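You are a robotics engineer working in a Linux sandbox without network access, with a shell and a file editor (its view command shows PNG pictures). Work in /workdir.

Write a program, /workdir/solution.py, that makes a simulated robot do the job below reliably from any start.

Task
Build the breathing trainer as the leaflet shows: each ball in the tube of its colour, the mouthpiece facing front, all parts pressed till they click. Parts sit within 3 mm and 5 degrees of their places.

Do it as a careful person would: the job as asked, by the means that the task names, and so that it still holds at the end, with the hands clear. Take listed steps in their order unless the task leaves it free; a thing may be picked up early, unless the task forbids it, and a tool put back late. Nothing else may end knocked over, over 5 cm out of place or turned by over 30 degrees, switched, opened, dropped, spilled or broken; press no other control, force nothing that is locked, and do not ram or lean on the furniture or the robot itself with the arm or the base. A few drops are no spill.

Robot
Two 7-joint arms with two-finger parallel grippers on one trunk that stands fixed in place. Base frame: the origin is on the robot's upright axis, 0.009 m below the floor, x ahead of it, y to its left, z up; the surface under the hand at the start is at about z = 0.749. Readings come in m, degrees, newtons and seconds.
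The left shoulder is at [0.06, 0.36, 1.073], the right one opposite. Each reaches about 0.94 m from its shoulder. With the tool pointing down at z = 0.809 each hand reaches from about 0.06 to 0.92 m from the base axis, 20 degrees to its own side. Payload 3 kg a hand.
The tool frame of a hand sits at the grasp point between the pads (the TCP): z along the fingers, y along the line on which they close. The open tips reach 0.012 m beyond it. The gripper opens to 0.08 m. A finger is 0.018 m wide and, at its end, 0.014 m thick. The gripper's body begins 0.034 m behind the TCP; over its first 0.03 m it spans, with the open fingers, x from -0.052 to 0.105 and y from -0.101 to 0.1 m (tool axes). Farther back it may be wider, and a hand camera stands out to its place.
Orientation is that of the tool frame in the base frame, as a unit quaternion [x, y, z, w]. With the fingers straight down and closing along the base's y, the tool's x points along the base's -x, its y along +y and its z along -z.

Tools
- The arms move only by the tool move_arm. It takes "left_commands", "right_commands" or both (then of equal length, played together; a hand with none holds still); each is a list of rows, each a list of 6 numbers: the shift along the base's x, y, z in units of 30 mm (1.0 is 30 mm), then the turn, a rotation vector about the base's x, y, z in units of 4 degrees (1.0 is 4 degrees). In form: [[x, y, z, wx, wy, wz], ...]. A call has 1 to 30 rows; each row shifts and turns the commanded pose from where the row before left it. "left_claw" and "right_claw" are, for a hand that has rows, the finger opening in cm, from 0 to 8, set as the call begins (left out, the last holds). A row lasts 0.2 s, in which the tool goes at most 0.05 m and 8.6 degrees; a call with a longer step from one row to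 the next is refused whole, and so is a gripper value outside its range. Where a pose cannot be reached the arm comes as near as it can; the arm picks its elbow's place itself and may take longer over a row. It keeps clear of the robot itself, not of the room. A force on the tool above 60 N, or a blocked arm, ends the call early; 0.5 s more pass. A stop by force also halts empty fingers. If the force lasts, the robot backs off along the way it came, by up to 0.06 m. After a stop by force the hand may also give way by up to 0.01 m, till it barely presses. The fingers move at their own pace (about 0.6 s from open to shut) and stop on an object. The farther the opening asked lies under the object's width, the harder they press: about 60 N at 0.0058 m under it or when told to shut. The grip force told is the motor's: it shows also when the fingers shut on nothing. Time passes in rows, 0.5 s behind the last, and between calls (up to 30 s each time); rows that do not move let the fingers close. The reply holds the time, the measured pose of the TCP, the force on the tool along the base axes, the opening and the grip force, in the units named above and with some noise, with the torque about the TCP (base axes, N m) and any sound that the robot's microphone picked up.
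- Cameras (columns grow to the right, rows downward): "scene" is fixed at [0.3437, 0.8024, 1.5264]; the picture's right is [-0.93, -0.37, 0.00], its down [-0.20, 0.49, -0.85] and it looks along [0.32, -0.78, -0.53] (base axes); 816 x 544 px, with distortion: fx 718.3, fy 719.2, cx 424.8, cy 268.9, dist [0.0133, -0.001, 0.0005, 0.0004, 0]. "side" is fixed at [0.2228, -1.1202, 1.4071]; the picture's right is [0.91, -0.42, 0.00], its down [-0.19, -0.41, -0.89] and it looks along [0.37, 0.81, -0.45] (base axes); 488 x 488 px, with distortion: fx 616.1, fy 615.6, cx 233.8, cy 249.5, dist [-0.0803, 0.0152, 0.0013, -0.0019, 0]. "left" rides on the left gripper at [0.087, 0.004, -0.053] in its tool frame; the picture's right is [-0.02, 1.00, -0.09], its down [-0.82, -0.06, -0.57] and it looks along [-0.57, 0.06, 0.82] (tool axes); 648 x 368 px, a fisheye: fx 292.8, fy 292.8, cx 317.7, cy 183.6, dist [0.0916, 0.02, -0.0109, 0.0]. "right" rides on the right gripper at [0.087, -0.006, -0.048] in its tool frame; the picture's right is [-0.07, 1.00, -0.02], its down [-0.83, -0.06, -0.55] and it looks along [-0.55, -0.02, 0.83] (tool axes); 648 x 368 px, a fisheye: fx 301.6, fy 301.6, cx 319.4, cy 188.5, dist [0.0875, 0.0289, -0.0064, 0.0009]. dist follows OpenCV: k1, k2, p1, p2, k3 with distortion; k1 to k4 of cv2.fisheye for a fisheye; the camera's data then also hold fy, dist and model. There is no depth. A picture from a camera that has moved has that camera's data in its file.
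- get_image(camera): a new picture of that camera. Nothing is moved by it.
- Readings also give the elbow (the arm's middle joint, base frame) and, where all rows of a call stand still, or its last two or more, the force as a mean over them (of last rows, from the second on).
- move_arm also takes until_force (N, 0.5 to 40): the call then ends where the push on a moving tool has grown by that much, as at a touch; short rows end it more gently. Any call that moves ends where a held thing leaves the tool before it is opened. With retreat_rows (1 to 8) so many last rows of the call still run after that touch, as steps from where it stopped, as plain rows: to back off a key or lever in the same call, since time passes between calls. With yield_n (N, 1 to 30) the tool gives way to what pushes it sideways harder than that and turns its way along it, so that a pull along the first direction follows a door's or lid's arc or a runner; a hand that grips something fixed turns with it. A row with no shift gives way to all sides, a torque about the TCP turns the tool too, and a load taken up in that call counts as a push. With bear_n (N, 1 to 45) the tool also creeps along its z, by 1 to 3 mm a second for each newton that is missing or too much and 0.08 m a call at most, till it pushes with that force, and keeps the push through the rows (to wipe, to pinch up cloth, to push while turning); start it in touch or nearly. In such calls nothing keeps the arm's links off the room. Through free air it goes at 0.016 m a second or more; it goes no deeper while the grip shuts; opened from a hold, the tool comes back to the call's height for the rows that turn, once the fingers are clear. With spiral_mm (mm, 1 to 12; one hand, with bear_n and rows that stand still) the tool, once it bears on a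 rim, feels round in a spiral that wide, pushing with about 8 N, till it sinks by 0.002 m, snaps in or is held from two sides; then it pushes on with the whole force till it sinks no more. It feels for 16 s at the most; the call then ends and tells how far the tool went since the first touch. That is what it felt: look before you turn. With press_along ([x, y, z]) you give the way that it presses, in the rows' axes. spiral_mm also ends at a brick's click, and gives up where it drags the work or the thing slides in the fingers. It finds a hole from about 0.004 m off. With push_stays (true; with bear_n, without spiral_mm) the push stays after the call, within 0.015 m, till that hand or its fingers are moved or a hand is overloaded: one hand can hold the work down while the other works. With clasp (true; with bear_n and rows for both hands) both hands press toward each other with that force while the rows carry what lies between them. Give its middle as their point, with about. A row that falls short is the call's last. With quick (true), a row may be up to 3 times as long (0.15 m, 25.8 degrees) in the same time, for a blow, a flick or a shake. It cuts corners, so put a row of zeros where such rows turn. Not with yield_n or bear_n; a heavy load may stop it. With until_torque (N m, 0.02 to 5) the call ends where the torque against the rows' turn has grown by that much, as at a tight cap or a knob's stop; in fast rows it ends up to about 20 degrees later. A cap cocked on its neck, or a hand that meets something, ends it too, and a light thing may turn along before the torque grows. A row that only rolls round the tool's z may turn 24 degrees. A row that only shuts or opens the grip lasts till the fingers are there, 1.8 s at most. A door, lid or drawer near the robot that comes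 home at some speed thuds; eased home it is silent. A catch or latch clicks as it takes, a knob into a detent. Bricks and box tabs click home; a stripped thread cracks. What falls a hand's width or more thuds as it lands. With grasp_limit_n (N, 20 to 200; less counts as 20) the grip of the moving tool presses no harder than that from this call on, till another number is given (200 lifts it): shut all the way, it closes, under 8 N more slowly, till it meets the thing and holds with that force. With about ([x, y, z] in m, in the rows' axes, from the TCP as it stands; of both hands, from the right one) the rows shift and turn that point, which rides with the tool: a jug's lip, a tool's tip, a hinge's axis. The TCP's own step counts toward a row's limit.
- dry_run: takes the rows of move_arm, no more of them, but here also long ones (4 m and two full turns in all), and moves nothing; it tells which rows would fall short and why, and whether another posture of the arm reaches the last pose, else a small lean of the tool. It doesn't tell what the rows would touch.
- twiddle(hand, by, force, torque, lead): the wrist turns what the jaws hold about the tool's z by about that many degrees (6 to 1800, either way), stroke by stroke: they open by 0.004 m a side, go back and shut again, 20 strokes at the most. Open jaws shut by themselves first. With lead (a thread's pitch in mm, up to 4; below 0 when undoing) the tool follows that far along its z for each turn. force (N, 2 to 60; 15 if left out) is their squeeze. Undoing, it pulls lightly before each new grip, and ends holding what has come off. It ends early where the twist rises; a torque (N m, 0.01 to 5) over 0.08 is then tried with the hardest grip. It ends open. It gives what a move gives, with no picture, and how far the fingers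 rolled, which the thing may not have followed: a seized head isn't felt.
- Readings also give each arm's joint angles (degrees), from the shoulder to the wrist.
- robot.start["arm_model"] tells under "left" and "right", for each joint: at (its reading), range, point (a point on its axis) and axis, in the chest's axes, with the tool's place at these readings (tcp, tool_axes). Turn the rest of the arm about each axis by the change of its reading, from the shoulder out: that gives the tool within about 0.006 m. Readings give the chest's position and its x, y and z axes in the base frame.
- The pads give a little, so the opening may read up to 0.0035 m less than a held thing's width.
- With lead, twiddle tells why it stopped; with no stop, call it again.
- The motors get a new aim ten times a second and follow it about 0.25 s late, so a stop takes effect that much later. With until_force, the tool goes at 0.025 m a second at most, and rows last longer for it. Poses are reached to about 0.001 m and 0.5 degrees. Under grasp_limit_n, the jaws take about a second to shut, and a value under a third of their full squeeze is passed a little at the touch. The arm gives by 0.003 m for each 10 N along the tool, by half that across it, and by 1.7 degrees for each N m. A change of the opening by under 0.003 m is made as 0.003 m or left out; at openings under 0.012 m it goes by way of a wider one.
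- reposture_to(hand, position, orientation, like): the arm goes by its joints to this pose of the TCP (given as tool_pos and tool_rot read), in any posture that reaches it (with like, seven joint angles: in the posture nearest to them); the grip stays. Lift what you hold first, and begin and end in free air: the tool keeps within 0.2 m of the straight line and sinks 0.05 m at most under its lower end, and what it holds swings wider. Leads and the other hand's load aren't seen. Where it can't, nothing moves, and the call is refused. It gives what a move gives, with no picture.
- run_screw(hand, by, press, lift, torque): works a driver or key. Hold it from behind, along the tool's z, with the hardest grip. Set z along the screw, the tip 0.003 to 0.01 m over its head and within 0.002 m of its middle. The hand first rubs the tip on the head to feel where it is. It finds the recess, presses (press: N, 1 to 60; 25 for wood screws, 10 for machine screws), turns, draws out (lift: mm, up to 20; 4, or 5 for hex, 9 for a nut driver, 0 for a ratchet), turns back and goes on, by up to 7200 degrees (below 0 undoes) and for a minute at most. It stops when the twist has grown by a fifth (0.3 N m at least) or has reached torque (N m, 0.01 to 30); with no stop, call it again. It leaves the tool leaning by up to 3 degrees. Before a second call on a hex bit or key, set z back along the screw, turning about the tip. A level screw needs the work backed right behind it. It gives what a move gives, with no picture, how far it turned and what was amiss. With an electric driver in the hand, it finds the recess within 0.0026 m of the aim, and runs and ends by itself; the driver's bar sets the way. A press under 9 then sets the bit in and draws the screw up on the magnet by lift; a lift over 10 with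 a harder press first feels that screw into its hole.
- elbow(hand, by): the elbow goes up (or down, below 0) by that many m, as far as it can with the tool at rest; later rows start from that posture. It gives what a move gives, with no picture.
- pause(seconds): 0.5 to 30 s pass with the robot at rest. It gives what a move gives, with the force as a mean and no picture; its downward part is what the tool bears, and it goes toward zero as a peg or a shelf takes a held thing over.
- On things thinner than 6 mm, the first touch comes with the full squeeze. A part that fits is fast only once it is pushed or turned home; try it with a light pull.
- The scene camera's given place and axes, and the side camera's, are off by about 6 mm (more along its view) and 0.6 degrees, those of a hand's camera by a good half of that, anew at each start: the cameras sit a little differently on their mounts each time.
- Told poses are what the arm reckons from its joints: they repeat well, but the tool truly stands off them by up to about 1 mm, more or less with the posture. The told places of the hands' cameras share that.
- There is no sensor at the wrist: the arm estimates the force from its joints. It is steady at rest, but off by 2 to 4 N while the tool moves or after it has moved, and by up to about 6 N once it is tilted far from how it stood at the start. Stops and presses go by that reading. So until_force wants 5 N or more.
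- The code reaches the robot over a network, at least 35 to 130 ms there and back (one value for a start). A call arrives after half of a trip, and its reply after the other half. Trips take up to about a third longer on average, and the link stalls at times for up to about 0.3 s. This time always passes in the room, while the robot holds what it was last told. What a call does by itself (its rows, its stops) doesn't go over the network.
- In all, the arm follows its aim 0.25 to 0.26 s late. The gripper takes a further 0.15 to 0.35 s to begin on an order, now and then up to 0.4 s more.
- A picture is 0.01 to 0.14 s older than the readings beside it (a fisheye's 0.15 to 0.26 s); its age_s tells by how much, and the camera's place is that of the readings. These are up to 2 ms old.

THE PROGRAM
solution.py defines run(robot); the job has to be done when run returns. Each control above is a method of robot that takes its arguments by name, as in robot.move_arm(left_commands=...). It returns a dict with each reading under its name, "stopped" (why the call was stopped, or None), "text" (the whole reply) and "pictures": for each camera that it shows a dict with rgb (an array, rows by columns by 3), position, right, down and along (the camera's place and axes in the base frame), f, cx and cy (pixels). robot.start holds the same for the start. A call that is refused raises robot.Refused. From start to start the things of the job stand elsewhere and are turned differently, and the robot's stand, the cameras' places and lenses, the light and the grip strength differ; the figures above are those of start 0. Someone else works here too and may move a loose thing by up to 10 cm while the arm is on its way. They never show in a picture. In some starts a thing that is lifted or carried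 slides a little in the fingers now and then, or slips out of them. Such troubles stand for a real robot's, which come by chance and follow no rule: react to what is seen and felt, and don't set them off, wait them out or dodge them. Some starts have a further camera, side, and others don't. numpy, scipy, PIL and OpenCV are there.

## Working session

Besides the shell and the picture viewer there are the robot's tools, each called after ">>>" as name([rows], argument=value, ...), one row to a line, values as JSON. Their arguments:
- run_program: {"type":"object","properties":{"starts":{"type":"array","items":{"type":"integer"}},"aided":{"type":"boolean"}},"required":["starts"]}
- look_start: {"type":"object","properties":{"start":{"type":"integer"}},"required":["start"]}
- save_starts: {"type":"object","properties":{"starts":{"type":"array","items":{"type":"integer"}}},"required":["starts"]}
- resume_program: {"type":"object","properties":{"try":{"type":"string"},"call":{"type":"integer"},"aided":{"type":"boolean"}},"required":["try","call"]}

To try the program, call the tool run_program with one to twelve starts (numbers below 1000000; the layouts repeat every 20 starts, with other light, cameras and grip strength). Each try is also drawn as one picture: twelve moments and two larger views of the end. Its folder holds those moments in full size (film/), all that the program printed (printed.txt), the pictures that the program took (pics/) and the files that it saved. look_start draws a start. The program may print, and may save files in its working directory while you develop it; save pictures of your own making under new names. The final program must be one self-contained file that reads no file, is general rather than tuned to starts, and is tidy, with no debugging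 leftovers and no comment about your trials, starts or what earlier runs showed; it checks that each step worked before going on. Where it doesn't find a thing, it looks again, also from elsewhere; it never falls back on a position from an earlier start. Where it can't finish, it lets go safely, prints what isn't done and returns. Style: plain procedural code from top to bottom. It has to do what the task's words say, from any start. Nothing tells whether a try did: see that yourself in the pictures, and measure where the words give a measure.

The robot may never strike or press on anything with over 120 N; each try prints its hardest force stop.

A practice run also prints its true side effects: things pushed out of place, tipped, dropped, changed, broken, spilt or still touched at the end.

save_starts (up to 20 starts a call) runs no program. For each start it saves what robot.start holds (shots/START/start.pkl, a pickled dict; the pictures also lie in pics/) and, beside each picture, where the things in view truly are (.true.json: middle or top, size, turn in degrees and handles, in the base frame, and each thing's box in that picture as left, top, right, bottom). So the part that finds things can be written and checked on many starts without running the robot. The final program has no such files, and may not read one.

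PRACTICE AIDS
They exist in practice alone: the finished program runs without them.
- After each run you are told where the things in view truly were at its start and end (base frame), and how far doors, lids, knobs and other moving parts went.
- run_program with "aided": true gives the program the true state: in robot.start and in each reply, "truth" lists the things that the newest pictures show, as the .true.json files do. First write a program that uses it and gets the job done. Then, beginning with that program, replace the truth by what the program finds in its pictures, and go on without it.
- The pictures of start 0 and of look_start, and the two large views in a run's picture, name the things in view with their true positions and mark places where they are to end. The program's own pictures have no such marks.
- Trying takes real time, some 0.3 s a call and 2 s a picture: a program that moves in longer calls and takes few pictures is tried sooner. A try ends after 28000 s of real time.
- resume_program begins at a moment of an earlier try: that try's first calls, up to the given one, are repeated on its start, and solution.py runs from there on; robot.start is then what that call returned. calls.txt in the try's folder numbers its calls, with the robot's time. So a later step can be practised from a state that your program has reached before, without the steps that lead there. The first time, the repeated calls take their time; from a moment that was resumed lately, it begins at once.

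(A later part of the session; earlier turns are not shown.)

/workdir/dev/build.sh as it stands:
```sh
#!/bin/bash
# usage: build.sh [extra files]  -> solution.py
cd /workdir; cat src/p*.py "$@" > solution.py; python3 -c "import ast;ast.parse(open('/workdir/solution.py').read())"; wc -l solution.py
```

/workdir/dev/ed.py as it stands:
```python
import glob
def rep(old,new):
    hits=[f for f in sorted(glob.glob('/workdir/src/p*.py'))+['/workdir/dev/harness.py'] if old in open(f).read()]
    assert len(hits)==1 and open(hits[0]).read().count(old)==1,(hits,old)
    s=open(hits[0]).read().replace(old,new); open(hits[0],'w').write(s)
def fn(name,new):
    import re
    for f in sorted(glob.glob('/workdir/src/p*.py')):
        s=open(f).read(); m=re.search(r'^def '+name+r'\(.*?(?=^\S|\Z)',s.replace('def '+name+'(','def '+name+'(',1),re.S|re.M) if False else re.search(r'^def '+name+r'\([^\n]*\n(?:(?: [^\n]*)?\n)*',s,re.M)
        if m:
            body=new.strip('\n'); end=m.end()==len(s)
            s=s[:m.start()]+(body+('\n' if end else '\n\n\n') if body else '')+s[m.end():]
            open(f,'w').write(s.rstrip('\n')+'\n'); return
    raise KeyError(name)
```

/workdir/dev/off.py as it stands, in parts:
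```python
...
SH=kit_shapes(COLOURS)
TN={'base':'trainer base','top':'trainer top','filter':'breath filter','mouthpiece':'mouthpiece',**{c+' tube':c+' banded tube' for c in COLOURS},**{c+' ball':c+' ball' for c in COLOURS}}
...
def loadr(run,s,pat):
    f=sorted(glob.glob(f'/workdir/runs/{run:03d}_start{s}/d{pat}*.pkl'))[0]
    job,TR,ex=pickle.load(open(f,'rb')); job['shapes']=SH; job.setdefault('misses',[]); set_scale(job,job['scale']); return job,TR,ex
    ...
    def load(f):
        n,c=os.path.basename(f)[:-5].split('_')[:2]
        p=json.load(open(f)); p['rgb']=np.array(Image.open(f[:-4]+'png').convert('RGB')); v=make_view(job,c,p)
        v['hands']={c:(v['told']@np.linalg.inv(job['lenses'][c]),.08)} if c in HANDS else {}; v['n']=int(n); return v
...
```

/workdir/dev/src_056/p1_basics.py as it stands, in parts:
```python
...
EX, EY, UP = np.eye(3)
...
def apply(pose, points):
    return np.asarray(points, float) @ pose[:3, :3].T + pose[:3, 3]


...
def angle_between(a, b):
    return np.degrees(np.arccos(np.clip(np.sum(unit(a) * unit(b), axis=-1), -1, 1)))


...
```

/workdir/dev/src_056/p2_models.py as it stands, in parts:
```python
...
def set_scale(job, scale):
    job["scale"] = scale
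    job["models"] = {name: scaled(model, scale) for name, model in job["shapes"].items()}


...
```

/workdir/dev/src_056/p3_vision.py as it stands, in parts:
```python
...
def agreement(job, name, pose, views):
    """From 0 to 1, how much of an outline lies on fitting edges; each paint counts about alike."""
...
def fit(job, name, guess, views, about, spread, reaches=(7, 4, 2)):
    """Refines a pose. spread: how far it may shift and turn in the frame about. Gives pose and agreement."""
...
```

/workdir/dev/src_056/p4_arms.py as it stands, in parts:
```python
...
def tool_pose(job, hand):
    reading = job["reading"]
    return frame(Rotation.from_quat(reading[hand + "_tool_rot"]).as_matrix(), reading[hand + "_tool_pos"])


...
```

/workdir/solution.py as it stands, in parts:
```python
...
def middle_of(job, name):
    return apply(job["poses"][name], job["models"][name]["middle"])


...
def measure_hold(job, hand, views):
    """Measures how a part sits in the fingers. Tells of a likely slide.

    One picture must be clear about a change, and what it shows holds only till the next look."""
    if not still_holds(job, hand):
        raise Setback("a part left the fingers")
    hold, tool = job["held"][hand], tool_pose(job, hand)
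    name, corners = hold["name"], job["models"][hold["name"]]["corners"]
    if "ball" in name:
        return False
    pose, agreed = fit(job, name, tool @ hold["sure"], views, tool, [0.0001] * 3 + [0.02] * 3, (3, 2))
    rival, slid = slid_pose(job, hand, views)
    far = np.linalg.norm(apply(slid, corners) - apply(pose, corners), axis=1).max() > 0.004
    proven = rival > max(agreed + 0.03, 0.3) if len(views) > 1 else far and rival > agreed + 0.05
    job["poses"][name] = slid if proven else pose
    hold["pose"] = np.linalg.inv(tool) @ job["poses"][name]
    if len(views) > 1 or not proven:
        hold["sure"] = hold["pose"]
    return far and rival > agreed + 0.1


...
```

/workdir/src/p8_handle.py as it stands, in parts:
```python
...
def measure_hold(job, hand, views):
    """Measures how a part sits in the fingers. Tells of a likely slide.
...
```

>>> run_program(starts=[95,86], aided=true)

```text
start 95: the program ran to its end; ended at 1388 s after 931 calls; force stops 0; side effects: none; picture: runs/058_start95/film.png
truly, at the start (base frame, m): trainer base middle [0.831, -0.033, 0.795], turned 99.0 degrees; red ball middle [0.78, -0.196, 0.757], turned 110.0 degrees; yellow ball middle [0.747, -0.144, 0.76], turned 46.0 degrees; green ball middle [0.801, -0.236, 0.757], turned 137.0 degrees; red banded tube middle [0.811, 0.15, 0.751], turned 74.0 degrees; yellow banded tube middle [0.602, 0.1, 0.751], turned 80.0 degrees; green banded tube middle [0.737, 0.124, 0.79], turned -118.0 degrees; trainer top middle [0.7, 0.231, 0.745], turned 99.0 degrees; breath filter middle [0.651, -0.149, 0.761], turned -166.0 degrees; mouthpiece middle [0.648, -0.291, 0.763], turned -50.0 degrees; white dust cap middle [0.567, 0.308, 0.744], turned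 -69.0 degrees; burn gel box middle [0.642, -0.47, 0.751], turned -112.0 degrees; ball holder middle [0.78, -0.196, 0.742], turned -63.0 degrees; blue dust cap middle [0.61, 0.391, 0.744], turned -87.0 degrees; grooved post middle [0.788, 0.358, 0.829], turned -51.0 degrees; grooved post middle [0.741, 0.415, 0.829], turned -51.0 degrees
truly, at the end (base frame, m): trainer base middle [0.686, -0.017, 0.795], turned -89.0 degrees; red ball middle [0.7, 0.028, 0.757], turned 107.0 degrees; yellow ball middle [0.7, -0.018, 0.757], turned 70.0 degrees; green ball middle [0.701, -0.061, 0.757], turned 98.0 degrees; red banded tube middle [0.699, 0.028, 0.801], turned -89.0 degrees; yellow banded tube middle [0.7, -0.017, 0.801], turned -9.0 degrees; green banded tube middle [0.701, -0.061, 0.801], turned -98.0 degrees; trainer top middle [0.71, -0.017, 0.856], turned -89.0 degrees; breath filter middle [0.648, -0.018, 0.786], turned 84.0 degrees; mouthpiece middle [0.64, -0.018, 0.823], turned -89.0 degrees; top sign middle [0.575, 0.712, 0.761], turned -55.0 degrees; blue eye cup middle [0.577, 0.467, 0.755], turned -65.0 degrees; white eye cup middle [0.657, 0.496, 0.755], turned -126.0 degrees; burn gel box middle [0.642, -0.47, 0.751], turned -112.0 degrees; eye pad box middle [0.57, 0.784, 0.767], turned -91.0 degrees; grooved post middle [0.741, 0.415, 0.829], turned -51.0 degrees
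truly, parts that move: brown carton left bottom flap turns from 90 (shut) to 0 (open) degrees: 0 at the start, 0 to 0 on the way, 0 at the end; brown carton front bottom flap turns from 90 (shut) to 0 (open) degrees: 0 at the start, 0 to 0 on the way, 0 at the end; brown carton left wall turns from 90 (shut) to 0 (open) degrees: 2 at the start, 2 to 2 on the way, 2 at the end
The breathing trainer is built.

start 86: the program ran to its end; ended at 1566 s after 996 calls; force stops 0; side effects: none; picture: runs/058_start86/film.png
truly, at the start (base frame, m): trainer base middle [0.806, -0.146, 0.804], turned 12.0 degrees; red ball middle [0.723, -0.327, 0.768], turned 93.0 degrees; yellow ball middle [0.75, -0.305, 0.768], turned -7.0 degrees; green ball middle [0.732, -0.377, 0.765], turned -83.0 degrees; red banded tube middle [0.687, 0.063, 0.76], turned -29.0 degrees; yellow banded tube middle [0.659, -0.094, 0.799], turned -77.0 degrees; green banded tube middle [0.829, -0.026, 0.799], turned -85.0 degrees; trainer top middle [0.588, -0.168, 0.755], turned 18.0 degrees; breath filter middle [0.66, 0.009, 0.77], turned -109.0 degrees; mouthpiece middle [0.592, -0.326, 0.759], turned -84.0 degrees; white dust cap middle [0.571, 0.252, 0.753], turned -97.0 degrees; grooved post middle [0.778, 0.262, 0.83], turned -133.0 degrees; blue eye cup middle [0.558, 0.343, 0.764], turned -126.0 degrees; blue dust cap middle [0.632, 0.316, 0.753], turned -135.0 degrees; ball holder middle [0.744, -0.332, 0.751], turned -105.0 degrees; grooved post middle [0.824, 0.312, 0.83], turned -133.0 degrees
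truly, at the end (base frame, m): trainer base middle [0.672, 0.026, 0.804], turned -89.0 degrees; red ball middle [0.686, 0.07, 0.766], turned 64.0 degrees; yellow ball middle [0.687, 0.027, 0.766], turned 104.0 degrees; green ball middle [0.688, -0.017, 0.766], turned 49.0 degrees; red banded tube middle [0.686, 0.07, 0.809], turned 116.0 degrees; yellow banded tube middle [0.687, 0.026, 0.809], turned -146.0 degrees; green banded tube middle [0.688, -0.018, 0.809], turned -4.0 degrees; trainer top middle [0.697, 0.027, 0.864], turned -89.0 degrees; breath filter middle [0.636, 0.025, 0.795], turned -161.0 degrees; mouthpiece middle [0.627, 0.025, 0.831], turned -90.0 degrees; burn gel box middle [0.544, -0.573, 0.762], turned -69.0 degrees; top sign middle [0.611, 0.514, 0.767], turned -81.0 degrees; eye pad box middle [0.638, 0.699, 0.776], turned -98.0 degrees; cold pack box middle [0.693, -0.551, 0.764], turned 126.0 degrees; eye pad box middle [0.616, 0.779, 0.776], turned -82.0 degrees; brown carton left bottom flap middle [0.64, -0.784, 0.754], turned to 0.0 degrees (shut 90.0, open 0.0)
truly, parts that move: brown carton left bottom flap turns from 90 (shut) to 0 (open) degrees: 0 at the start, 0 to 0 on the way, 0 at the end; brown carton front bottom flap turns from 90 (shut) to 0 (open) degrees: 0 at the start, 0 to 0 on the way, 0 at the end
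Setback: stopped in row 25 (right hand): the held thing left the tool.
The breathing trainer is built.
```

```bash
cd /workdir && for s in 95 86; do echo == $s; grep -E 'ALARM|peek| v[23] |measure_hold -> mouth' runs/058_start$s/trace.txt | cut -c1-150; done; echo; grep -h -E 'ALARM| v3 ' runs/055_start*/trace.txt | cut -c1-150
```

```text
== 95
 276   measure_hold -> yellow tube 0.73 w29.4 f21 err(-0.2 -0.5 0.8) tilt 35/35 v2 slid 0.71  
 358   measure_hold -> red tube 0.76 w28.8 f21 err(0.2 -0.1 0.8) tilt 36/36 v2 slid 0.76  
 820   measure_hold -> mouthpiece 0.77 w29.4 f22 err(15.6 13.2 17.3) tilt 25/1 yaw -49/-48 v1 slid 0.57 ALARM 
 826    measure_hold -> mouthpiece 0.42 w29.4 f20 err(-0.2 0.3 -0.5) tilt 0/0 yaw -89/-89 v1 slid 0.42  
 842    measure_hold -> mouthpiece 0.48 w29.4 f21 err(-0.0 0.4 -0.2) tilt 0/1 yaw -89/-89 v1 slid 0.46  
 855    peek -> 2 
 855    measure_hold -> mouthpiece 0.53 w29.4 f21 err(-0.1 0.5 -0.2) tilt 0/1 yaw -89/-89 v3 slid 0.36  
== 86
 875    measure_hold -> mouthpiece 0.66 w29.1 f26 err(-0.4 -0.2 0.4) tilt 142/142 yaw -85/-83 v1 slid 0.66  
 887    measure_hold -> mouthpiece 0.43 w29.1 f26 err(0.0 -0.5 1.5) tilt 65/65 yaw 8/8 v2 slid 0.40  
 902    measure_hold -> mouthpiece 0.32 w27.5 f26 err(-1.2 0.4 0.6) tilt 0/0 yaw -89/-91 v1 slid 0.39  
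 930   measure_hold -> mouthpiece 0.53 w29.3 f26 err(-1.3 -0.6 1.4) tilt 22/1 yaw -90/-90 v1 slid 0.50 ALARM 
 935    measure_hold -> mouthpiece 0.64 w29.3 f26 err(-1.0 -0.6 -7.8) tilt 31/22 yaw -89/-90 v1 slid 0.61  
 950    peek -> 2 
 950    measure_hold -> mouthpiece 0.70 w29.3 f25 err(0.4 -0.6 -0.5) tilt 25/22 yaw -89/-90 v3 slid 0.67  
 956    measure_hold -> mouthpiece 0.59 w29.3 f27 err(0.5 -0.7 -0.6) tilt 0/3 yaw -89/-90 v1 slid 0.52  

 871    measure_hold -> mouthpiece 0.36 w29.2 f52 err(0.4 0.3 25.2) tilt 133/133 yaw -107/-107 age24 v1 slid 0.51 ALARM 
 933   measure_hold -> mouthpiece 0.54 w29.4 f52 err(-0.7 0.4 4.9) tilt 23/1 yaw -93/-93 v1 slid 0.51 ALARM 
 939    measure_hold -> mouthpiece 0.56 w29.4 f52 err(-3.2 -0.1 4.8) tilt 0/23 yaw -92/-92 v1 slid 0.68 ALARM 
 952    measure_hold -> mouthpiece 0.72 w29.4 f52 err(-1.5 -0.1 0.1) tilt 26/23 yaw -91/-92 v3 slid 0.68 ALARM 
 219   measure_hold -> base 0.08 w12.2 f60 err(-4.0 8.9 12.2) tilt 0/1 yaw -75/-63 v1 slid 0.19 ALARM 
 415    measure_hold -> green tube 0.19 w29.6 f30 err(0.8 -8.4 21.0) tilt 0/5 v1 slid 0.34 ALARM 
 428    measure_hold -> green tube 0.40 w29.6 f30 err(-2.2 -4.6 1.4) tilt 0/5 v3 slid 0.40 ALARM 
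 466    measure_hold -> green tube 0.35 w29.6 f30 err(-1.2 -5.4 0.9) tilt 0/5 v3 slid 0.35  
 506    measure_hold -> green tube 0.34 w29.6 f30 err(-0.6 -5.4 1.0) tilt 0/6 v3 slid 0.34  
 427    measure_hold -> yellow tube 0.20 w28.2 f26 err(0.3 -5.3 20.9) tilt 0/6 v1 slid 0.37 ALARM 
 440    measure_hold -> yellow tube 0.48 w28.2 f27 err(0.8 -4.6 2.6) tilt 2/6 v3 slid 0.45 ALARM 
 476    measure_hold -> yellow tube 0.45 w28.0 f26 err(1.5 -3.8 1.7) tilt 0/6 v3 slid 0.45  
 509    measure_hold -> yellow tube 0.45 w28.0 f26 err(1.6 -3.3 2.4) tilt 0/6 v3 slid 0.44  
 534   measure_hold -> yellow tube 0.66 w27.7 f25 err(-1.2 1.1 0.6) tilt 3/3 v1 slid 0.63 ALARM 
1030    measure_hold -> mouthpiece 0.23 w27.7 f26 err(-0.2 -0.7 -0.3) tilt 0/1 yaw -91/-91 v1 slid 0.36 ALARM 
1058   measure_hold -> mouthpiece 0.26 w29.1 f26 err(0.1 -0.5 -0.1) tilt 0/1 yaw -91/-91 v1 slid 0.50 ALARM 
1063    measure_hold -> mouthpiece 0.43 w29.1 f26 err(-0.4 0.1 0.9) tilt 0/0 yaw -90/-91 v1 slid 0.53 ALARM 
1080    measure_hold -> mouthpiece 0.45 w29.1 f26 err(0.1 0.1 -0.1) tilt 0/0 yaw -90/-91 v3 slid 0.32  
 470   measure_hold -> red tube 0.71 w25.8 f60 err(-0.1 0.2 0.4) tilt 13/13 v2 slid 0.68 ALARM 
 274   measure_hold -> yellow tube 0.69 w26.3 f37 err(-0.3 -0.5 0.6) tilt 50/49 v2 slid 0.66 ALARM 
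 347   measure_hold -> red tube 0.85 w26.3 f37 err(-0.3 0.3 1.5) tilt 2/0 v1 slid 0.82 ALARM 
 250   measure_hold -> base 0.88 w11.3 f46 err(0.4 -0.6 -0.3) tilt 0/1 yaw -101/-101 v1 slid 0.85 ALARM 
```

```bash
cd /workdir && grep -B9 ' 415    measure_hold' runs/055_start84/trace.txt | cut -c1-170 | tail -6; grep -B9 ' 427    measure_hold' runs/055_start86/trace.txt | cut -c1-170 | tail -6
cat > dev/t18.py <<'EOF'
exec(open('/workdir/dev/off.py').read())
rows=[]
for f in sorted(glob.glob('/workdir/runs/0[45]*/d*_hold*.pkl')):
    if os.path.getsize(f)<1.5e6: continue
    job,TR,(n,h,V)=pickle.load(open(f,'rb'))
    if len(V)<2 or TN[n] not in TR or int(os.path.basename(f)[1:5])-TR[TN[n]]['n']>3: continue
    job['shapes']=SH; set_scale(job,job['scale']); H=job['held'][h]; H.setdefault('sure',H['pose']); T=tool_pose(job,h); t=TR[TN[n]]
    measure_hold(job,h,V); p=job['poses'][n]; a=agreement(job,n,p,V)
    q,b=fit(job,n,p,V,T,(0.001,0.0003,0.001,2.,2.,2.),(9,6,4,2))
    e=lambda p:(round(1000*np.linalg.norm(apply(p,job['models'][n]['middle'])-t['centre']),1),round(abs(angle_between(p[:3,2],UP)-t['tilt']),1))
    rows.append((b-a,f.split('/')[3],os.path.basename(f)[1:5],n,len(V),round(a,2),round(b,2),e(p),e(q)))
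rows.sort(reverse=True); print(len(rows))
for r in rows[:22]: print(*r[1:])
EOF
time python3 dev/t18.py
```

```text
 386 keep_off_edge -> 0.112 
 386 fit_part green tube
 396  inspect -> green tube 0.70 at (846.4 184.6 750.4) tilt 0 err(0.3 0.6 1.3) tilt 0/0 
 396  plan_route -> green tube 0.9 left handover=False at(0.0 0.0 99.6) (846.3 184.6 850.0) lean 10 yaw -45 
 409   measure_hold -> green tube 0.77 w31.2 f30 err(-0.0 -0.1 1.7) tilt 1/1 v1 slid 0.49  
 415    measure_hold -> green tube 0.19 w29.6 f30 err(0.8 -8.4 21.0) tilt 0/5 v1 slid 0.34 ALARM 
 380  inspect -> yellow tube 0.80 at (633.2 -113.8 761.2) tilt 90 err(-1.0 0.8 1.2) tilt 90/90 
 380  plan_route -> yellow tube 3.1 left handover=True at(0.0 0.0 30.7) (616.0 -88.3 761.2) lean 0 yaw -56 [5s]
 398   measure_hold -> yellow tube 0.77 w28.5 f26 err(-0.7 0.7 1.1) tilt 90/90 v1 slid 0.37  
 398  hand_over left
 409   measure_hold -> yellow tube 0.57 w28.5 f26 err(-0.3 0.8 1.6) tilt 35/35 v2 slid 0.53  
 427    measure_hold -> yellow tube 0.20 w28.2 f26 err(0.3 -5.3 20.9) tilt 0/6 v1 slid 0.37 ALARM 
74
055_start84 0466 green tube 3 0.35 0.68 (5.6, 5.0) (1.6, 0.9)
055_start84 0506 green tube 3 0.34 0.67 (5.5, 5.6) (1.7, 0.2)
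055_start84 0428 green tube 3 0.4 0.68 (5.3, 4.9) (1.7, 0.3)
053_start70 0709 mouthpiece 2 0.43 0.66 (1.5, 0.1) (2.6, 0.2)
055_start86 0476 yellow tube 3 0.45 0.66 (4.4, 5.8) (1.9, 0.2)
055_start86 0509 yellow tube 3 0.45 0.65 (4.3, 5.8) (2.4, 0.3)
047_start54 1013 mouthpiece 2 0.47 0.62 (2.3, 1.0) (2.1, 1.4)
055_start86 0440 yellow tube 3 0.48 0.59 (5.4, 4.3) (2.3, 0.6)
058_start95 0855 mouthpiece 3 0.53 0.63 (0.5, 0.6) (0.7, 0.9)
047_start40 0305 yellow tube 2 0.59 0.68 (1.4, 0.7) (0.5, 0.2)
048_start54 0909 mouthpiece 2 0.42 0.51 (6.2, 4.2) (1.3, 5.2)
050_start66 0917 mouthpiece 2 0.32 0.39 (15.1, 32.3) (10.5, 21.8)
040_start47 0633 green tube 3 0.68 0.76 (4.1, 0.9) (4.8, 0.4)
040_start50 0363 yellow tube 2 0.68 0.75 (1.1, 0.2) (2.5, 0.1)
040_start59 1339 mouthpiece 2 0.66 0.72 (1.5, 0.1) (0.3, 1.3)
048_start54 0310 yellow tube 2 0.67 0.74 (0.8, 0.2) (1.3, 0.2)
047_start40 0772 mouthpiece 2 0.26 0.32 (0.6, 0.3) (3.0, 2.8)
055_start88 0724 mouthpiece 2 0.51 0.56 (0.7, 0.2) (1.6, 0.6)
052_start70 0399 yellow tube 2 0.66 0.71 (1.8, 0.3) (0.8, 0.1)
050_start115 0356 red tube 2 0.66 0.7 (0.9, 0.0) (1.4, 1.5)
050_start65 0425 green tube 2 0.69 0.73 (0.2, 0.3) (0.4, 0.3)
040_start49 0310 yellow tube 2 0.63 0.67 (1.3, 0.4) (1.1, 1.0)
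real	1m13.914s
user	1m12.360s
sys	0m0.244s
```

```bash
cd /workdir && python3 - <<'EOF'
exec(open('/workdir/dev/ed.py').read())
rep('''    job["poses"][name] = slid if proven else pose
    hold["pose"] = np.linalg.inv(tool) @ job["poses"][name]
''','''    pose = slid if proven else pose
    if len(views) > 2:
        cocked, merit = fit(job, name, pose, views, tool, (0.001, 0.0003, 0.001, 2.0, 2.0, 2.0), (9, 6, 4, 2))
        pose = cocked if merit > max(agreed, rival) + 0.1 else pose
    job["poses"][name], hold["pose"] = pose, np.linalg.inv(tool) @ pose
''')
EOF
dev/build.sh && python3 dev/lint.py; sed -n '/^def measure_hold/,/^def pick/p' solution.py | head -48
cat > dev/t18.py <<'EOF'
exec(open('/workdir/dev/off.py').read())
for r,s,p in ((55,84,'0428_hold'),(55,86,'0440_hold'),(58,86,'0950_hold'),(58,95,'0855_hold')):
    job,TR,(n,h,V)=loadr(r,s,p); H=job['held'][h]; H.setdefault('sure',H['pose']); measure_hold(job,h,V); print(n,1000*(middle_of(job,n)-TR[TN[n]]['centre']),H['sure'] is H['pose'])
EOF
python3 dev/t18.py; cp solution.py dev/final_059.py; mkdir -p dev/src_059; cp src/p*.py dev/src_059/
```

```text
2322 solution.py
unused: []
long lines []
def measure_hold(job, hand, views):
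    """Measures how a part sits in the fingers. Tells of a likely slide.

    One picture must be clear about a change, and what it shows holds only till the next look."""
    if not still_holds(job, hand):
        raise Setback("a part left the fingers")
    hold, tool = job["held"][hand], tool_pose(job, hand)
    name, corners = hold["name"], job["models"][hold["name"]]["corners"]
    if "ball" in name:
        return False
    pose, agreed = fit(job, name, tool @ hold["sure"], views, tool, [0.0001] * 3 + [0.02] * 3, (3, 2))
    rival, slid = slid_pose(job, hand, views)
    far = np.linalg.norm(apply(slid, corners) - apply(pose, corners), axis=1).max() > 0.004
    proven = rival > max(agreed + 0.03, 0.3) if len(views) > 1 else far and rival > agreed + 0.25
    pose = slid if proven else pose
    if len(views) > 2:
        cocked, merit = fit(job, name, pose, views, tool, (0.001, 0.0003, 0.001, 2.0, 2.0, 2.0), (9, 6, 4, 2))
        pose = cocked if merit > max(agreed, rival) + 0.1 else pose
    job["poses"][name], hold["pose"] = pose, np.linalg.inv(tool) @ pose
    if len(views) > 1 or not proven:
        hold["sure"] = hold["pose"]
    return far and rival > agreed + 0.1


def check_hold(job, hand, doubt):
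    """Looks at what a hand holds; in doubt, also from the side with the other hand. Gives the pictures."""
    hold, views = job["held"][hand], [take_picture(job, hand)]
    doubt = doubt or hold["pose"] is not hold["sure"]
    if measure_hold(job, hand, views) or doubt:
        middle = middle_of(job, hold["name"])
        views += peek(job, OTHER[hand], middle, unit(middle - camera_pose(job, views[0])[:3, 3]))
        measure_hold(job, hand, views)
    return views


def pick(job, name, route, views):
green tube [ 0.34  -0.186  1.692] True
yellow tube [-0.329  0.721  2.21 ] True
mouthpiece [ 0.357 -0.566 -0.48 ] True
mouthpiece [-0.342  0.393  0.448] True
```

>>> run_program(starts=[100,101,102,103,104,105,106,107,108,109])

```text
start 100: the program ran to its end; ended at 1791 s after 1181 calls; force stops 0; side effects: none; picture: runs/059_start100/film.png
truly, at the start (base frame, m): trainer base middle [0.822, -0.112, 0.81], turned -15.0 degrees; red ball middle [0.84, -0.305, 0.77], turned 162.0 degrees; yellow ball middle [0.859, -0.341, 0.77], turned 35.0 degrees; green ball middle [0.878, -0.376, 0.77], turned -7.0 degrees; red banded tube middle [0.649, -0.004, 0.804], turned -111.0 degrees; yellow banded tube middle [0.853, 0.072, 0.764], turned 91.0 degrees; green banded tube middle [0.684, 0.056, 0.764], turned -23.0 degrees; trainer top middle [0.613, -0.362, 0.759], turned -80.0 degrees; breath filter middle [0.637, -0.202, 0.774], turned 93.0 degrees; mouthpiece middle [0.739, -0.348, 0.763], turned -98.0 degrees; white dust cap middle [0.641, 0.257, 0.758], turned -70.0 degrees; blue dust cap middle [0.712, 0.224, 0.758], turned -44.0 degrees; grooved post middle [0.793, 0.274, 0.833], turned -82.0 degrees; grooved post middle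 [0.784, 0.34, 0.833], turned -82.0 degrees; burn gel box middle [0.614, -0.625, 0.764], turned -89.0 degrees; picture plate middle [0.832, 0.313, 0.787], turned -82.0 degrees
truly, at the end (base frame, m): trainer base middle [0.721, 0.0, 0.81], turned -105.0 degrees; red ball middle [0.747, 0.04, 0.771], turned 77.0 degrees; yellow ball middle [0.735, -0.004, 0.771], turned 140.0 degrees; green ball middle [0.723, -0.047, 0.771], turned 73.0 degrees; red banded tube middle [0.747, 0.04, 0.815], turned -176.0 degrees; yellow banded tube middle [0.735, -0.004, 0.815], turned 124.0 degrees; green banded tube middle [0.723, -0.047, 0.815], turned -83.0 degrees; trainer top middle [0.745, -0.007, 0.871], turned -105.0 degrees; breath filter middle [0.684, 0.01, 0.8], turned 94.0 degrees; mouthpiece middle [0.676, 0.012, 0.838], turned -105.0 degrees; burn gel box middle [0.614, -0.625, 0.764], turned -89.0 degrees; top sign middle [0.681, 0.572, 0.771], turned -88.0 degrees; eye pad box middle [0.696, 0.707, 0.778], turned -98.0 degrees; cold pack box middle [0.771, -0.614, 0.778], turned -40.0 degrees; eye pad box middle [0.674, 0.788, 0.778], turned -82.0 degrees; brown carton left bottom flap middle [0.701, -0.749, 0.757], turned to 0.0 degrees (shut 90.0, open 0.0)
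truly, parts that move: brown carton left bottom flap turns from 90 (shut) to 0 (open) degrees: 0 at the start, 0 to 0 on the way, 0 at the end; brown carton front bottom flap turns from 90 (shut) to 0 (open) degrees: 0 at the start, 0 to 0 on the way, 0 at the end; brown carton left wall turns from 90 (shut) to 0 (open) degrees: 2 at the start, 2 to 2 on the way, 2 at the end
The breathing trainer is built.

start 101: the program ran to its end; ended at 1830 s after 1070 calls; force stops 0; side effects: none; picture: runs/059_start101/film.png
truly, at the start (base frame, m): trainer base middle [0.593, 0.231, 0.809], turned 8.0 degrees; red ball middle [0.709, -0.132, 0.759], turned 155.0 degrees; yellow ball middle [0.793, 0.019, 0.769], turned -90.0 degrees; green ball middle [0.779, -0.021, 0.771], turned 127.0 degrees; red banded tube middle [0.715, 0.218, 0.803], turned -64.0 degrees; yellow banded tube middle [0.808, 0.267, 0.763], turned -142.0 degrees; green banded tube middle [0.787, 0.169, 0.803], turned -50.0 degrees; trainer top middle [0.704, 0.018, 0.757], turned 102.0 degrees; breath filter middle [0.774, -0.288, 0.773], turned 166.0 degrees; mouthpiece middle [0.731, -0.226, 0.762], turned 3.0 degrees; white dust cap middle [0.538, 0.393, 0.756], turned -75.0 degrees; blue dust cap middle [0.651, 0.427, 0.756], turned -109.0 degrees; grooved post middle [0.66, 0.53, 0.84], turned -92.0 degrees; blue eye cup middle [0.594, 0.54, 0.768], turned -41.0 degrees; cold pack box middle [0.836, -0.373, 0.801], turned 41.0 degrees; grooved post middle [0.663, 0.603, 0.84], turned -92.0 degrees
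truly, at the end (base frame, m): trainer base middle [0.685, 0.06, 0.809], turned -89.0 degrees; red ball middle [0.699, 0.106, 0.77], turned -125.0 degrees; yellow ball middle [0.7, 0.061, 0.77], turned 101.0 degrees; green ball middle [0.7, 0.015, 0.77], turned -1.0 degrees; red banded tube middle [0.699, 0.106, 0.814], turned -82.0 degrees; yellow banded tube middle [0.699, 0.06, 0.814], turned -9.0 degrees; green banded tube middle [0.7, 0.015, 0.814], turned 0.0 degrees; trainer top middle [0.71, 0.061, 0.871], turned -89.0 degrees; breath filter middle [0.646, 0.06, 0.799], turned -104.0 degrees; mouthpiece middle [0.637, 0.059, 0.837], turned -89.0 degrees; grooved post middle [0.663, 0.603, 0.84], turned -92.0 degrees; grooved post middle [0.66, 0.53, 0.84], turned -92.0 degrees; white eye cup middle [0.583, 0.603, 0.768], turned -75.0 degrees; blue eye cup middle [0.594, 0.54, 0.768], turned -41.0 degrees; picture plate middle [0.71, 0.564, 0.789], turned -92.0 degrees; top sign middle [0.487, 0.731, 0.772], turned -89.0 degrees
truly, parts that move: brown carton left bottom flap turns from 90 (shut) to 0 (open) degrees: 0 at the start, 0 to 0 on the way, 0 at the end
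Setback: stopped in row 4 (right hand): the held thing left the tool.
Setback: stopped in row 8 (right hand): the held thing left the tool.
Setback: stopped in row 4 (right hand): the held thing left the tool.
The breathing trainer is built.

start 102: the program ran to its end; ended at 1752 s after 1089 calls; force stops 0; side effects: none; picture: runs/059_start102/film.png
truly, at the start (base frame, m): trainer base middle [0.688, -0.267, 0.8], turned 86.0 degrees; red ball middle [0.78, -0.426, 0.761], turned -136.0 degrees; yellow ball middle [0.805, -0.362, 0.764], turned -89.0 degrees; green ball middle [0.76, -0.468, 0.761], turned -48.0 degrees; red banded tube middle [0.774, -0.037, 0.756], turned -31.0 degrees; yellow banded tube middle [0.738, -0.102, 0.756], turned -42.0 degrees; green banded tube middle [0.846, -0.149, 0.756], turned 63.0 degrees; trainer top middle [0.633, -0.068, 0.75], turned 87.0 degrees; breath filter middle [0.532, -0.522, 0.766], turned 33.0 degrees; mouthpiece middle [0.572, -0.445, 0.754], turned -113.0 degrees; white dust cap middle [0.662, 0.185, 0.749], turned -130.0 degrees; burn gel box middle [0.549, -0.627, 0.757], turned -146.0 degrees; blue eye cup middle [0.7, 0.285, 0.762], turned -72.0 degrees; blue dust cap middle [0.806, 0.129, 0.749], turned -158.0 degrees
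truly, at the end (base frame, m): 
Setback: the mouthpiece can't be brought to its seat as it is held.
The breathing trainer is built.

start 103: the program ran to its end; ended at 1219 s after 807 calls; force stops 0; side effects: none; picture: runs/059_start103/film.png
truly, at the start (base frame, m): trainer base middle [0.821, -0.06, 0.799], turned -10.0 degrees; red ball middle [0.729, -0.257, 0.751], turned 142.0 degrees; yellow ball middle [0.804, -0.199, 0.761], turned 41.0 degrees; green ball middle [0.831, -0.231, 0.761], turned -140.0 degrees; red banded tube middle [0.607, 0.243, 0.755], turned -4.0 degrees; yellow banded tube middle [0.8, 0.086, 0.794], turned -108.0 degrees; green banded tube middle [0.624, 0.094, 0.755], turned 62.0 degrees; trainer top middle [0.608, -0.095, 0.75], turned 117.0 degrees; breath filter middle [0.648, -0.224, 0.765], turned 18.0 degrees; mouthpiece middle [0.826, -0.391, 0.767], turned -47.0 degrees; white dust cap middle [0.574, 0.352, 0.748], turned -69.0 degrees; blue eye cup middle [0.574, 0.44, 0.76], turned -146.0 degrees; blue dust cap middle [0.691, 0.375, 0.748], turned -70.0 degrees; white eye cup middle [0.624, 0.485, 0.76], turned -88.0 degrees; grooved post middle [0.745, 0.463, 0.825], turned -124.0 degrees; burn gel box middle [0.601, -0.459, 0.756], turned -56.0 degrees
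truly, at the end (base frame, m): trainer base middle [0.721, -0.044, 0.799], turned -77.0 degrees; red ball middle [0.724, 0.002, 0.761], turned -114.0 degrees; yellow ball middle [0.735, -0.041, 0.761], turned 16.0 degrees; green ball middle [0.745, -0.084, 0.761], turned 16.0 degrees; red banded tube middle [0.725, 0.003, 0.805], turned 75.0 degrees; yellow banded tube middle [0.735, -0.04, 0.805], turned -94.0 degrees; green banded tube middle [0.746, -0.083, 0.805], turned -83.0 degrees; trainer top middle [0.745, -0.038, 0.86], turned -77.0 degrees; breath filter middle [0.686, -0.052, 0.79], turned 62.0 degrees; mouthpiece middle [0.677, -0.054, 0.826], turned -75.0 degrees; top sign middle [0.611, 0.643, 0.763], turned -86.0 degrees; white eye cup middle [0.624, 0.485, 0.76], turned -88.0 degrees; grooved post middle [0.745, 0.463, 0.825], turned -124.0 degrees; grooved post middle [0.783, 0.519, 0.825], turned -124.0 degrees; burn gel box middle [0.601, -0.459, 0.756], turned -56.0 degrees; cold pack box middle [0.71, -0.553, 0.759], turned -85.0 degrees
truly, parts that move: brown carton left bottom flap turns from 90 (shut) to 0 (open) degrees: 0 at the start, 0 to 0 on the way, 0 at the end; brown carton left wall turns from 90 (shut) to 0 (open) degrees: 2 at the start, 2 to 2 on the way, 2 at the end; brown carton front bottom flap turns from 90 (shut) to 0 (open) degrees: 0 at the start, 0 to 0 on the way, 0 at the end; brown carton left top flap turns from 90 (shut) to 0 (open) degrees: 0 at the start, 0 to 0 on the way, 0 at the end
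The breathing trainer is built.

start 104: the program ran to its end; ended at 1348 s after 928 calls; force stops 0; side effects: none; picture: runs/059_start104/film.png
truly, at the start (base frame, m): trainer base middle [0.768, -0.063, 0.811], turned -2.0 degrees; red ball middle [0.777, -0.279, 0.77], turned 6.0 degrees; yellow ball middle [0.763, -0.321, 0.77], turned -135.0 degrees; green ball middle [0.749, -0.364, 0.77], turned -42.0 degrees; red banded tube middle [0.622, -0.007, 0.806], turned -77.0 degrees; yellow banded tube middle [0.806, 0.081, 0.765], turned -98.0 degrees; green banded tube middle [0.846, 0.184, 0.806], turned -129.0 degrees; trainer top middle [0.644, 0.127, 0.759], turned 62.0 degrees; breath filter middle [0.572, -0.231, 0.775], turned 164.0 degrees; mouthpiece middle [0.582, -0.289, 0.777], turned -66.0 degrees; white dust cap middle [0.616, 0.324, 0.757], turned -69.0 degrees; grooved post middle [0.784, 0.378, 0.842], turned -120.0 degrees; blue dust cap middle [0.694, 0.362, 0.757], turned -154.0 degrees; cold pack box middle [0.675, -0.497, 0.767], turned -96.0 degrees; white eye cup middle [0.728, 0.419, 0.768], turned -148.0 degrees; burn gel box middle [0.561, -0.546, 0.764], turned -43.0 degrees
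truly, at the end (base frame, m): trainer base middle [0.72, -0.087, 0.811], turned -90.0 degrees; red ball middle [0.735, -0.042, 0.771], turned 115.0 degrees; yellow ball middle [0.735, -0.088, 0.771], turned 166.0 degrees; green ball middle [0.735, -0.134, 0.771], turned -93.0 degrees; red banded tube middle [0.735, -0.041, 0.817], turned -85.0 degrees; yellow banded tube middle [0.735, -0.087, 0.817], turned -173.0 degrees; green banded tube middle [0.735, -0.134, 0.817], turned 131.0 degrees; trainer top middle [0.746, -0.087, 0.874], turned -90.0 degrees; breath filter middle [0.681, -0.088, 0.801], turned -87.0 degrees; mouthpiece middle [0.672, -0.088, 0.839], turned -88.0 degrees; burn gel box middle [0.561, -0.546, 0.764], turned -43.0 degrees; top sign middle [0.668, 0.614, 0.77], turned -103.0 degrees; brown carton left bottom flap middle [0.641, -0.665, 0.757], turned to 0.0 degrees (shut 90.0, open 0.0); brown carton front bottom flap middle [0.617, -0.69, 0.751], turned to 0.0 degrees (shut 90.0, open 0.0); cold pack box middle [0.675, -0.497, 0.767], turned -96.0 degrees; blue eye cup middle [0.67, 0.468, 0.768], turned -120.0 degrees
truly, parts that move: brown carton left bottom flap turns from 90 (shut) to 0 (open) degrees: 0 at the start, 0 to 0 on the way, 0 at the end; brown carton front bottom flap turns from 90 (shut) to 0 (open) degrees: 0 at the start, 0 to 0 on the way, 0 at the end; brown carton left wall turns from 90 (shut) to 0 (open) degrees: 2 at the start, 2 to 2 on the way, 2 at the end
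Setback: stopped in row 19 (right hand): the held thing left the tool.
Setback: stopped in row 12 (left hand): the held thing left the tool.
The breathing trainer is built.

start 105: the program ran to its end; ended at 7496 s after 4552 calls; force stops 0; side effects: none; picture: runs/059_start105/film.png
truly, at the start (base frame, m): trainer base middle [0.765, 0.047, 0.794], turned -86.0 degrees; red ball middle [0.794, -0.173, 0.756], turned -3.0 degrees; yellow ball middle [0.806, -0.215, 0.756], turned -153.0 degrees; green ball middle [0.782, -0.13, 0.756], turned 98.0 degrees; red banded tube middle [0.644, -0.126, 0.751], turned -73.0 degrees; yellow banded tube middle [0.769, 0.193, 0.751], turned 33.0 degrees; green banded tube middle [0.586, 0.051, 0.751], turned 116.0 degrees; trainer top middle [0.579, 0.238, 0.746], turned 30.0 degrees; breath filter middle [0.871, 0.059, 0.761], turned 51.0 degrees; mouthpiece middle [0.657, -0.24, 0.762], turned 5.0 degrees; white dust cap middle [0.515, 0.322, 0.745], turned -116.0 degrees; burn gel box middle [0.709, -0.43, 0.752], turned -100.0 degrees; ball holder middle [0.794, -0.173, 0.743], turned -74.0 degrees; blue eye cup middle [0.523, 0.439, 0.757], turned -43.0 degrees; grooved post middle [0.726, 0.448, 0.826], turned -93.0 degrees
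truly, at the end (base frame, m): trainer base middle [0.717, 0.046, 0.794], turned -89.0 degrees; red ball middle [0.729, 0.088, 0.757], turned 87.0 degrees; yellow ball middle [0.731, 0.046, 0.757], turned 157.0 degrees; green ball middle [0.731, 0.003, 0.757], turned 47.0 degrees; red banded tube middle [0.73, 0.088, 0.799], turned 55.0 degrees; yellow banded tube middle [0.73, 0.046, 0.799], turned 1.0 degrees; green banded tube middle [0.731, 0.003, 0.799], turned 80.0 degrees; trainer top middle [0.74, 0.046, 0.852], turned -89.0 degrees; breath filter middle [0.54, 0.288, 0.759], turned 89.0 degrees; mouthpiece middle [0.657, -0.24, 0.762], turned 5.0 degrees; grooved post middle [0.73, 0.519, 0.826], turned -93.0 degrees; top sign middle [0.494, 0.659, 0.761], turned -33.0 degrees; white eye cup middle [0.575, 0.512, 0.757], turned -91.0 degrees; grooved post middle [0.726, 0.448, 0.826], turned -93.0 degrees; blue eye cup middle [0.523, 0.439, 0.757], turned -43.0 degrees; blue dust cap middle [0.627, 0.457, 0.745], turned -79.0 degrees
truly, parts that move: brown carton front bottom flap turns from 90 (shut) to 0 (open) degrees: 0 at the start, 0 to 0 on the way, 0 at the end; brown carton left bottom flap turns from 90 (shut) to 0 (open) degrees: 0 at the start, 0 to 0 on the way, 0 at the end; brown carton back bottom flap turns from 90 (shut) to 0 (open) degrees: 0 at the start, 0 to 0 on the way, 0 at the end; brown carton left wall turns from 90 (shut) to 0 (open) degrees: 2 at the start, 2 to 2 on the way, 2 at the end; brown carton right bottom flap turns from 90 (shut) to 0 (open) degrees: -0 at the start, -0 to -0 on the way, -0 at the end; brown carton left top flap turns from 90 (shut) to 0 (open) degrees: 0 at the start, 0 to 0 on the way, 0 at the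 end
Setback: the red tube can't be brought to its seat as it is held.
Setback: a part left the fingers.
Setback: the filter is not to be seen.
Setback: the filter is not to be seen.
Setback: the filter is not to be seen.
Setback: the filter is not to be seen.
Setback: the fingers did not get the filter.
Setback: the filter is not to be seen.
Setback: the filter is not to be seen.
Setback: the filter is not to be seen.
Not done: filter, mouthpiece.

start 106: the program ran to its end; ended at 1507 s after 1006 calls; force stops 0; side effects: none; picture: runs/059_start106/film.png
truly, at the start (base frame, m): trainer base middle [0.806, -0.146, 0.804], turned 12.0 degrees; red ball middle [0.723, -0.327, 0.768], turned 93.0 degrees; yellow ball middle [0.75, -0.305, 0.768], turned -7.0 degrees; green ball middle [0.732, -0.377, 0.765], turned -83.0 degrees; red banded tube middle [0.687, 0.063, 0.76], turned -29.0 degrees; yellow banded tube middle [0.659, -0.094, 0.799], turned -77.0 degrees; green banded tube middle [0.829, -0.026, 0.799], turned -85.0 degrees; trainer top middle [0.588, -0.168, 0.755], turned 18.0 degrees; breath filter middle [0.66, 0.009, 0.77], turned -109.0 degrees; mouthpiece middle [0.593, -0.326, 0.759], turned -84.0 degrees; grooved post middle [0.778, 0.263, 0.83], turned -133.0 degrees; white dust cap middle [0.57, 0.253, 0.753], turned -97.0 degrees; blue dust cap middle [0.632, 0.317, 0.753], turned -135.0 degrees; grooved post middle [0.823, 0.312, 0.83], turned -133.0 degrees; blue eye cup middle [0.558, 0.344, 0.764], turned -126.0 degrees; picture plate middle [0.833, 0.257, 0.783], turned -133.0 degrees
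truly, at the end (base frame, m): 
The breathing trainer is built.

start 107: the program ran to its end; ended at 1758 s after 1101 calls; force stops 0; side effects: none; picture: runs/059_start107/film.png
truly, at the start (base frame, m): trainer base middle [0.77, -0.184, 0.793], turned 87.0 degrees; red ball middle [0.671, -0.387, 0.748], turned -80.0 degrees; yellow ball middle [0.833, -0.42, 0.759], turned -110.0 degrees; green ball middle [0.843, -0.38, 0.759], turned -98.0 degrees; red banded tube middle [0.64, -0.118, 0.752], turned 165.0 degrees; yellow banded tube middle [0.719, 0.031, 0.752], turned 112.0 degrees; green banded tube middle [0.796, 0.006, 0.789], turned -100.0 degrees; trainer top middle [0.866, 0.001, 0.747], turned -94.0 degrees; breath filter middle [0.56, -0.263, 0.761], turned 3.0 degrees; mouthpiece middle [0.609, -0.435, 0.751], turned 147.0 degrees; burn gel box middle [0.556, -0.615, 0.754], turned -147.0 degrees; white dust cap middle [0.654, 0.236, 0.747], turned -69.0 degrees; cold pack box middle [0.678, -0.641, 0.755], turned -101.0 degrees; ball holder middle [0.833, -0.42, 0.745], turned -104.0 degrees; blue dust cap middle [0.774, 0.183, 0.747], turned -56.0 degrees; blue eye cup middle [0.704, 0.289, 0.759], turned -97.0 degrees
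truly, at the end (base frame, m): trainer base middle [0.692, -0.01, 0.793], turned -91.0 degrees; red ball middle [0.705, 0.03, 0.758], turned -103.0 degrees; yellow ball middle [0.704, -0.011, 0.758], turned 149.0 degrees; green ball middle [0.704, -0.052, 0.758], turned 12.0 degrees; red banded tube middle [0.706, 0.031, 0.798], turned 149.0 degrees; yellow banded tube middle [0.705, -0.011, 0.798], turned -176.0 degrees; green banded tube middle [0.704, -0.052, 0.798], turned 8.0 degrees; trainer top middle [0.715, -0.011, 0.85], turned -91.0 degrees; breath filter middle [0.657, -0.01, 0.784], turned 53.0 degrees; mouthpiece middle [0.649, -0.01, 0.819], turned -89.0 degrees; burn gel box middle [0.556, -0.615, 0.754], turned -147.0 degrees; cold pack box middle [0.678, -0.641, 0.755], turned -101.0 degrees; eye pad box middle [0.752, 0.625, 0.772], turned -105.0 degrees; top sign middle [0.699, 0.481, 0.762], turned -95.0 degrees; eye pad box middle [0.74, 0.708, 0.772], turned -89.0 degrees; brown carton left bottom flap middle [0.58, -0.77, 0.747], turned to 0.0 degrees (shut 90.0, open 0.0)
truly, parts that move: brown carton left bottom flap turns from 90 (shut) to 0 (open) degrees: 0 at the start, 0 to 0 on the way, 0 at the end; brown carton front bottom flap turns from 90 (shut) to 0 (open) degrees: 0 at the start, 0 to 0 on the way, 0 at the end; brown carton left wall turns from 90 (shut) to 0 (open) degrees: 2 at the start, 2 to 2 on the way, 2 at the end
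The breathing trainer is built.

start 108: the program ran to its end; ended at 4519 s after 2942 calls; force stops 0; side effects: none; picture: runs/059_start108/film.png
truly, at the start (base frame, m): trainer base middle [0.673, -0.286, 0.787], turned 89.0 degrees; red ball middle [0.761, -0.41, 0.752], turned -109.0 degrees; yellow ball middle [0.792, -0.316, 0.754], turned -118.0 degrees; green ball middle [0.775, -0.37, 0.752], turned -109.0 degrees; red banded tube middle [0.666, -0.185, 0.782], turned -101.0 degrees; yellow banded tube middle [0.562, -0.198, 0.746], turned -102.0 degrees; green banded tube middle [0.864, 0.024, 0.782], turned -116.0 degrees; trainer top middle [0.8, -0.142, 0.741], turned 24.0 degrees; breath filter middle [0.558, -0.378, 0.755], turned 165.0 degrees; mouthpiece middle [0.642, -0.573, 0.745], turned -87.0 degrees; white dust cap middle [0.637, 0.113, 0.741], turned -104.0 degrees; blue dust cap middle [0.744, 0.105, 0.741], turned -83.0 degrees; blue eye cup middle [0.739, 0.207, 0.754], turned -122.0 degrees; grooved post middle [0.874, 0.211, 0.819], turned -141.0 degrees; white eye cup middle [0.812, 0.284, 0.754], turned -100.0 degrees
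truly, at the end (base frame, m): trainer base middle [0.688, -0.045, 0.787], turned -106.0 degrees; red ball middle [0.712, -0.009, 0.752], turned -119.0 degrees; yellow ball middle [0.701, -0.049, 0.752], turned -94.0 degrees; green ball middle [0.689, -0.088, 0.752], turned -115.0 degrees; red banded tube middle [0.711, -0.01, 0.792], turned 139.0 degrees; yellow banded tube middle [0.7, -0.049, 0.792], turned -6.0 degrees; green banded tube middle [0.689, -0.088, 0.792], turned -42.0 degrees; trainer top middle [0.8, -0.142, 0.741], turned 24.0 degrees; breath filter middle [0.558, -0.378, 0.755], turned 165.0 degrees; mouthpiece middle [0.642, -0.573, 0.745], turned -87.0 degrees; cold pack box middle [0.635, -0.676, 0.75], turned -159.0 degrees; burn gel box middle [0.515, -0.731, 0.749], turned -64.0 degrees; eye pad box middle [0.787, 0.647, 0.763], turned -93.0 degrees; eye pad box middle [0.793, 0.563, 0.763], turned -109.0 degrees; foil blanket box middle [0.748, -0.715, 0.746], turned -142.0 degrees; top sign middle [0.748, 0.461, 0.755], turned -97.0 degrees
truly, parts that move: brown carton left bottom flap turns from 90 (shut) to 0 (open) degrees: 0 at the start, 0 to 0 on the way, 0 at the end; brown carton left wall turns from 90 (shut) to 0 (open) degrees: 2 at the start, 2 to 2 on the way, 2 at the end
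Setback: the cameras could not be calibrated.
Setback: the green ball is not in its seat.
Setback: the green ball is not to be seen.
Setback: the green ball is not to be seen.
Setback: the green ball is not to be seen.
Setback: the green ball is not to be seen.
Setback: the green ball is not to be seen.
Setback: the green ball is not to be seen.
Setback: the green ball is not to be seen.
Setback: the green ball is not to be seen.
Not done: green ball, top, filter, mouthpiece.

start 109: the program ran to its end; ended at 1650 s after 1043 calls; force stops 0; side effects: none; picture: runs/059_start109/film.png
truly, at the start (base frame, m): trainer base middle [0.748, -0.189, 0.802], turned -103.0 degrees; red ball middle [0.746, -0.434, 0.77], turned 10.0 degrees; yellow ball middle [0.778, -0.346, 0.767], turned 98.0 degrees; green ball middle [0.767, -0.388, 0.767], turned -105.0 degrees; red banded tube middle [0.616, -0.102, 0.761], turned 14.0 degrees; yellow banded tube middle [0.741, 0.124, 0.761], turned 32.0 degrees; green banded tube middle [0.726, -0.078, 0.797], turned -110.0 degrees; trainer top middle [0.829, -0.017, 0.756], turned -87.0 degrees; breath filter middle [0.642, -0.456, 0.77], turned -177.0 degrees; mouthpiece middle [0.547, -0.498, 0.772], turned 153.0 degrees; white dust cap middle [0.694, 0.187, 0.755], turned -143.0 degrees; blue eye cup middle [0.631, 0.311, 0.767], turned -149.0 degrees; blue dust cap middle [0.693, 0.274, 0.755], turned -117.0 degrees; ball holder middle [0.767, -0.388, 0.754], turned -105.0 degrees; grooved post middle [0.847, 0.285, 0.831], turned -142.0 degrees; cold pack box middle [0.708, -0.586, 0.767], turned -87.0 degrees
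truly, at the end (base frame, m): trainer base middle [0.7, -0.015, 0.802], turned -91.0 degrees; red ball middle [0.713, 0.027, 0.767], turned -53.0 degrees; yellow ball middle [0.713, -0.015, 0.767], turned 117.0 degrees; green ball middle [0.712, -0.055, 0.767], turned -17.0 degrees; red banded tube middle [0.714, 0.026, 0.807], turned 126.0 degrees; yellow banded tube middle [0.713, -0.015, 0.807], turned -51.0 degrees; green banded tube middle [0.713, -0.055, 0.807], turned -41.0 degrees; trainer top middle [0.722, -0.015, 0.857], turned -91.0 degrees; breath filter middle [0.666, -0.014, 0.793], turned -71.0 degrees; mouthpiece middle [0.658, -0.014, 0.827], turned -90.0 degrees; burn gel box middle [0.609, -0.676, 0.763], turned -44.0 degrees; cold pack box middle [0.708, -0.586, 0.767], turned -87.0 degrees; eye pad box middle [0.724, 0.666, 0.778], turned -101.0 degrees; eye pad box middle [0.706, 0.748, 0.778], turned -85.0 degrees; top sign middle [0.752, 0.492, 0.772], turned -96.0 degrees; brown carton left bottom flap middle [0.571, -0.828, 0.756], turned to 0.0 degrees (shut 90.0, open 0.0)
truly, parts that move: brown carton left bottom flap turns from 90 (shut) to 0 (open) degrees: 0 at the start, 0 to 0 on the way, 0 at the end; brown carton left wall turns from 90 (shut) to 0 (open) degrees: 2 at the start, 2 to 2 on the way, 2 at the end
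The breathing trainer is built.
```

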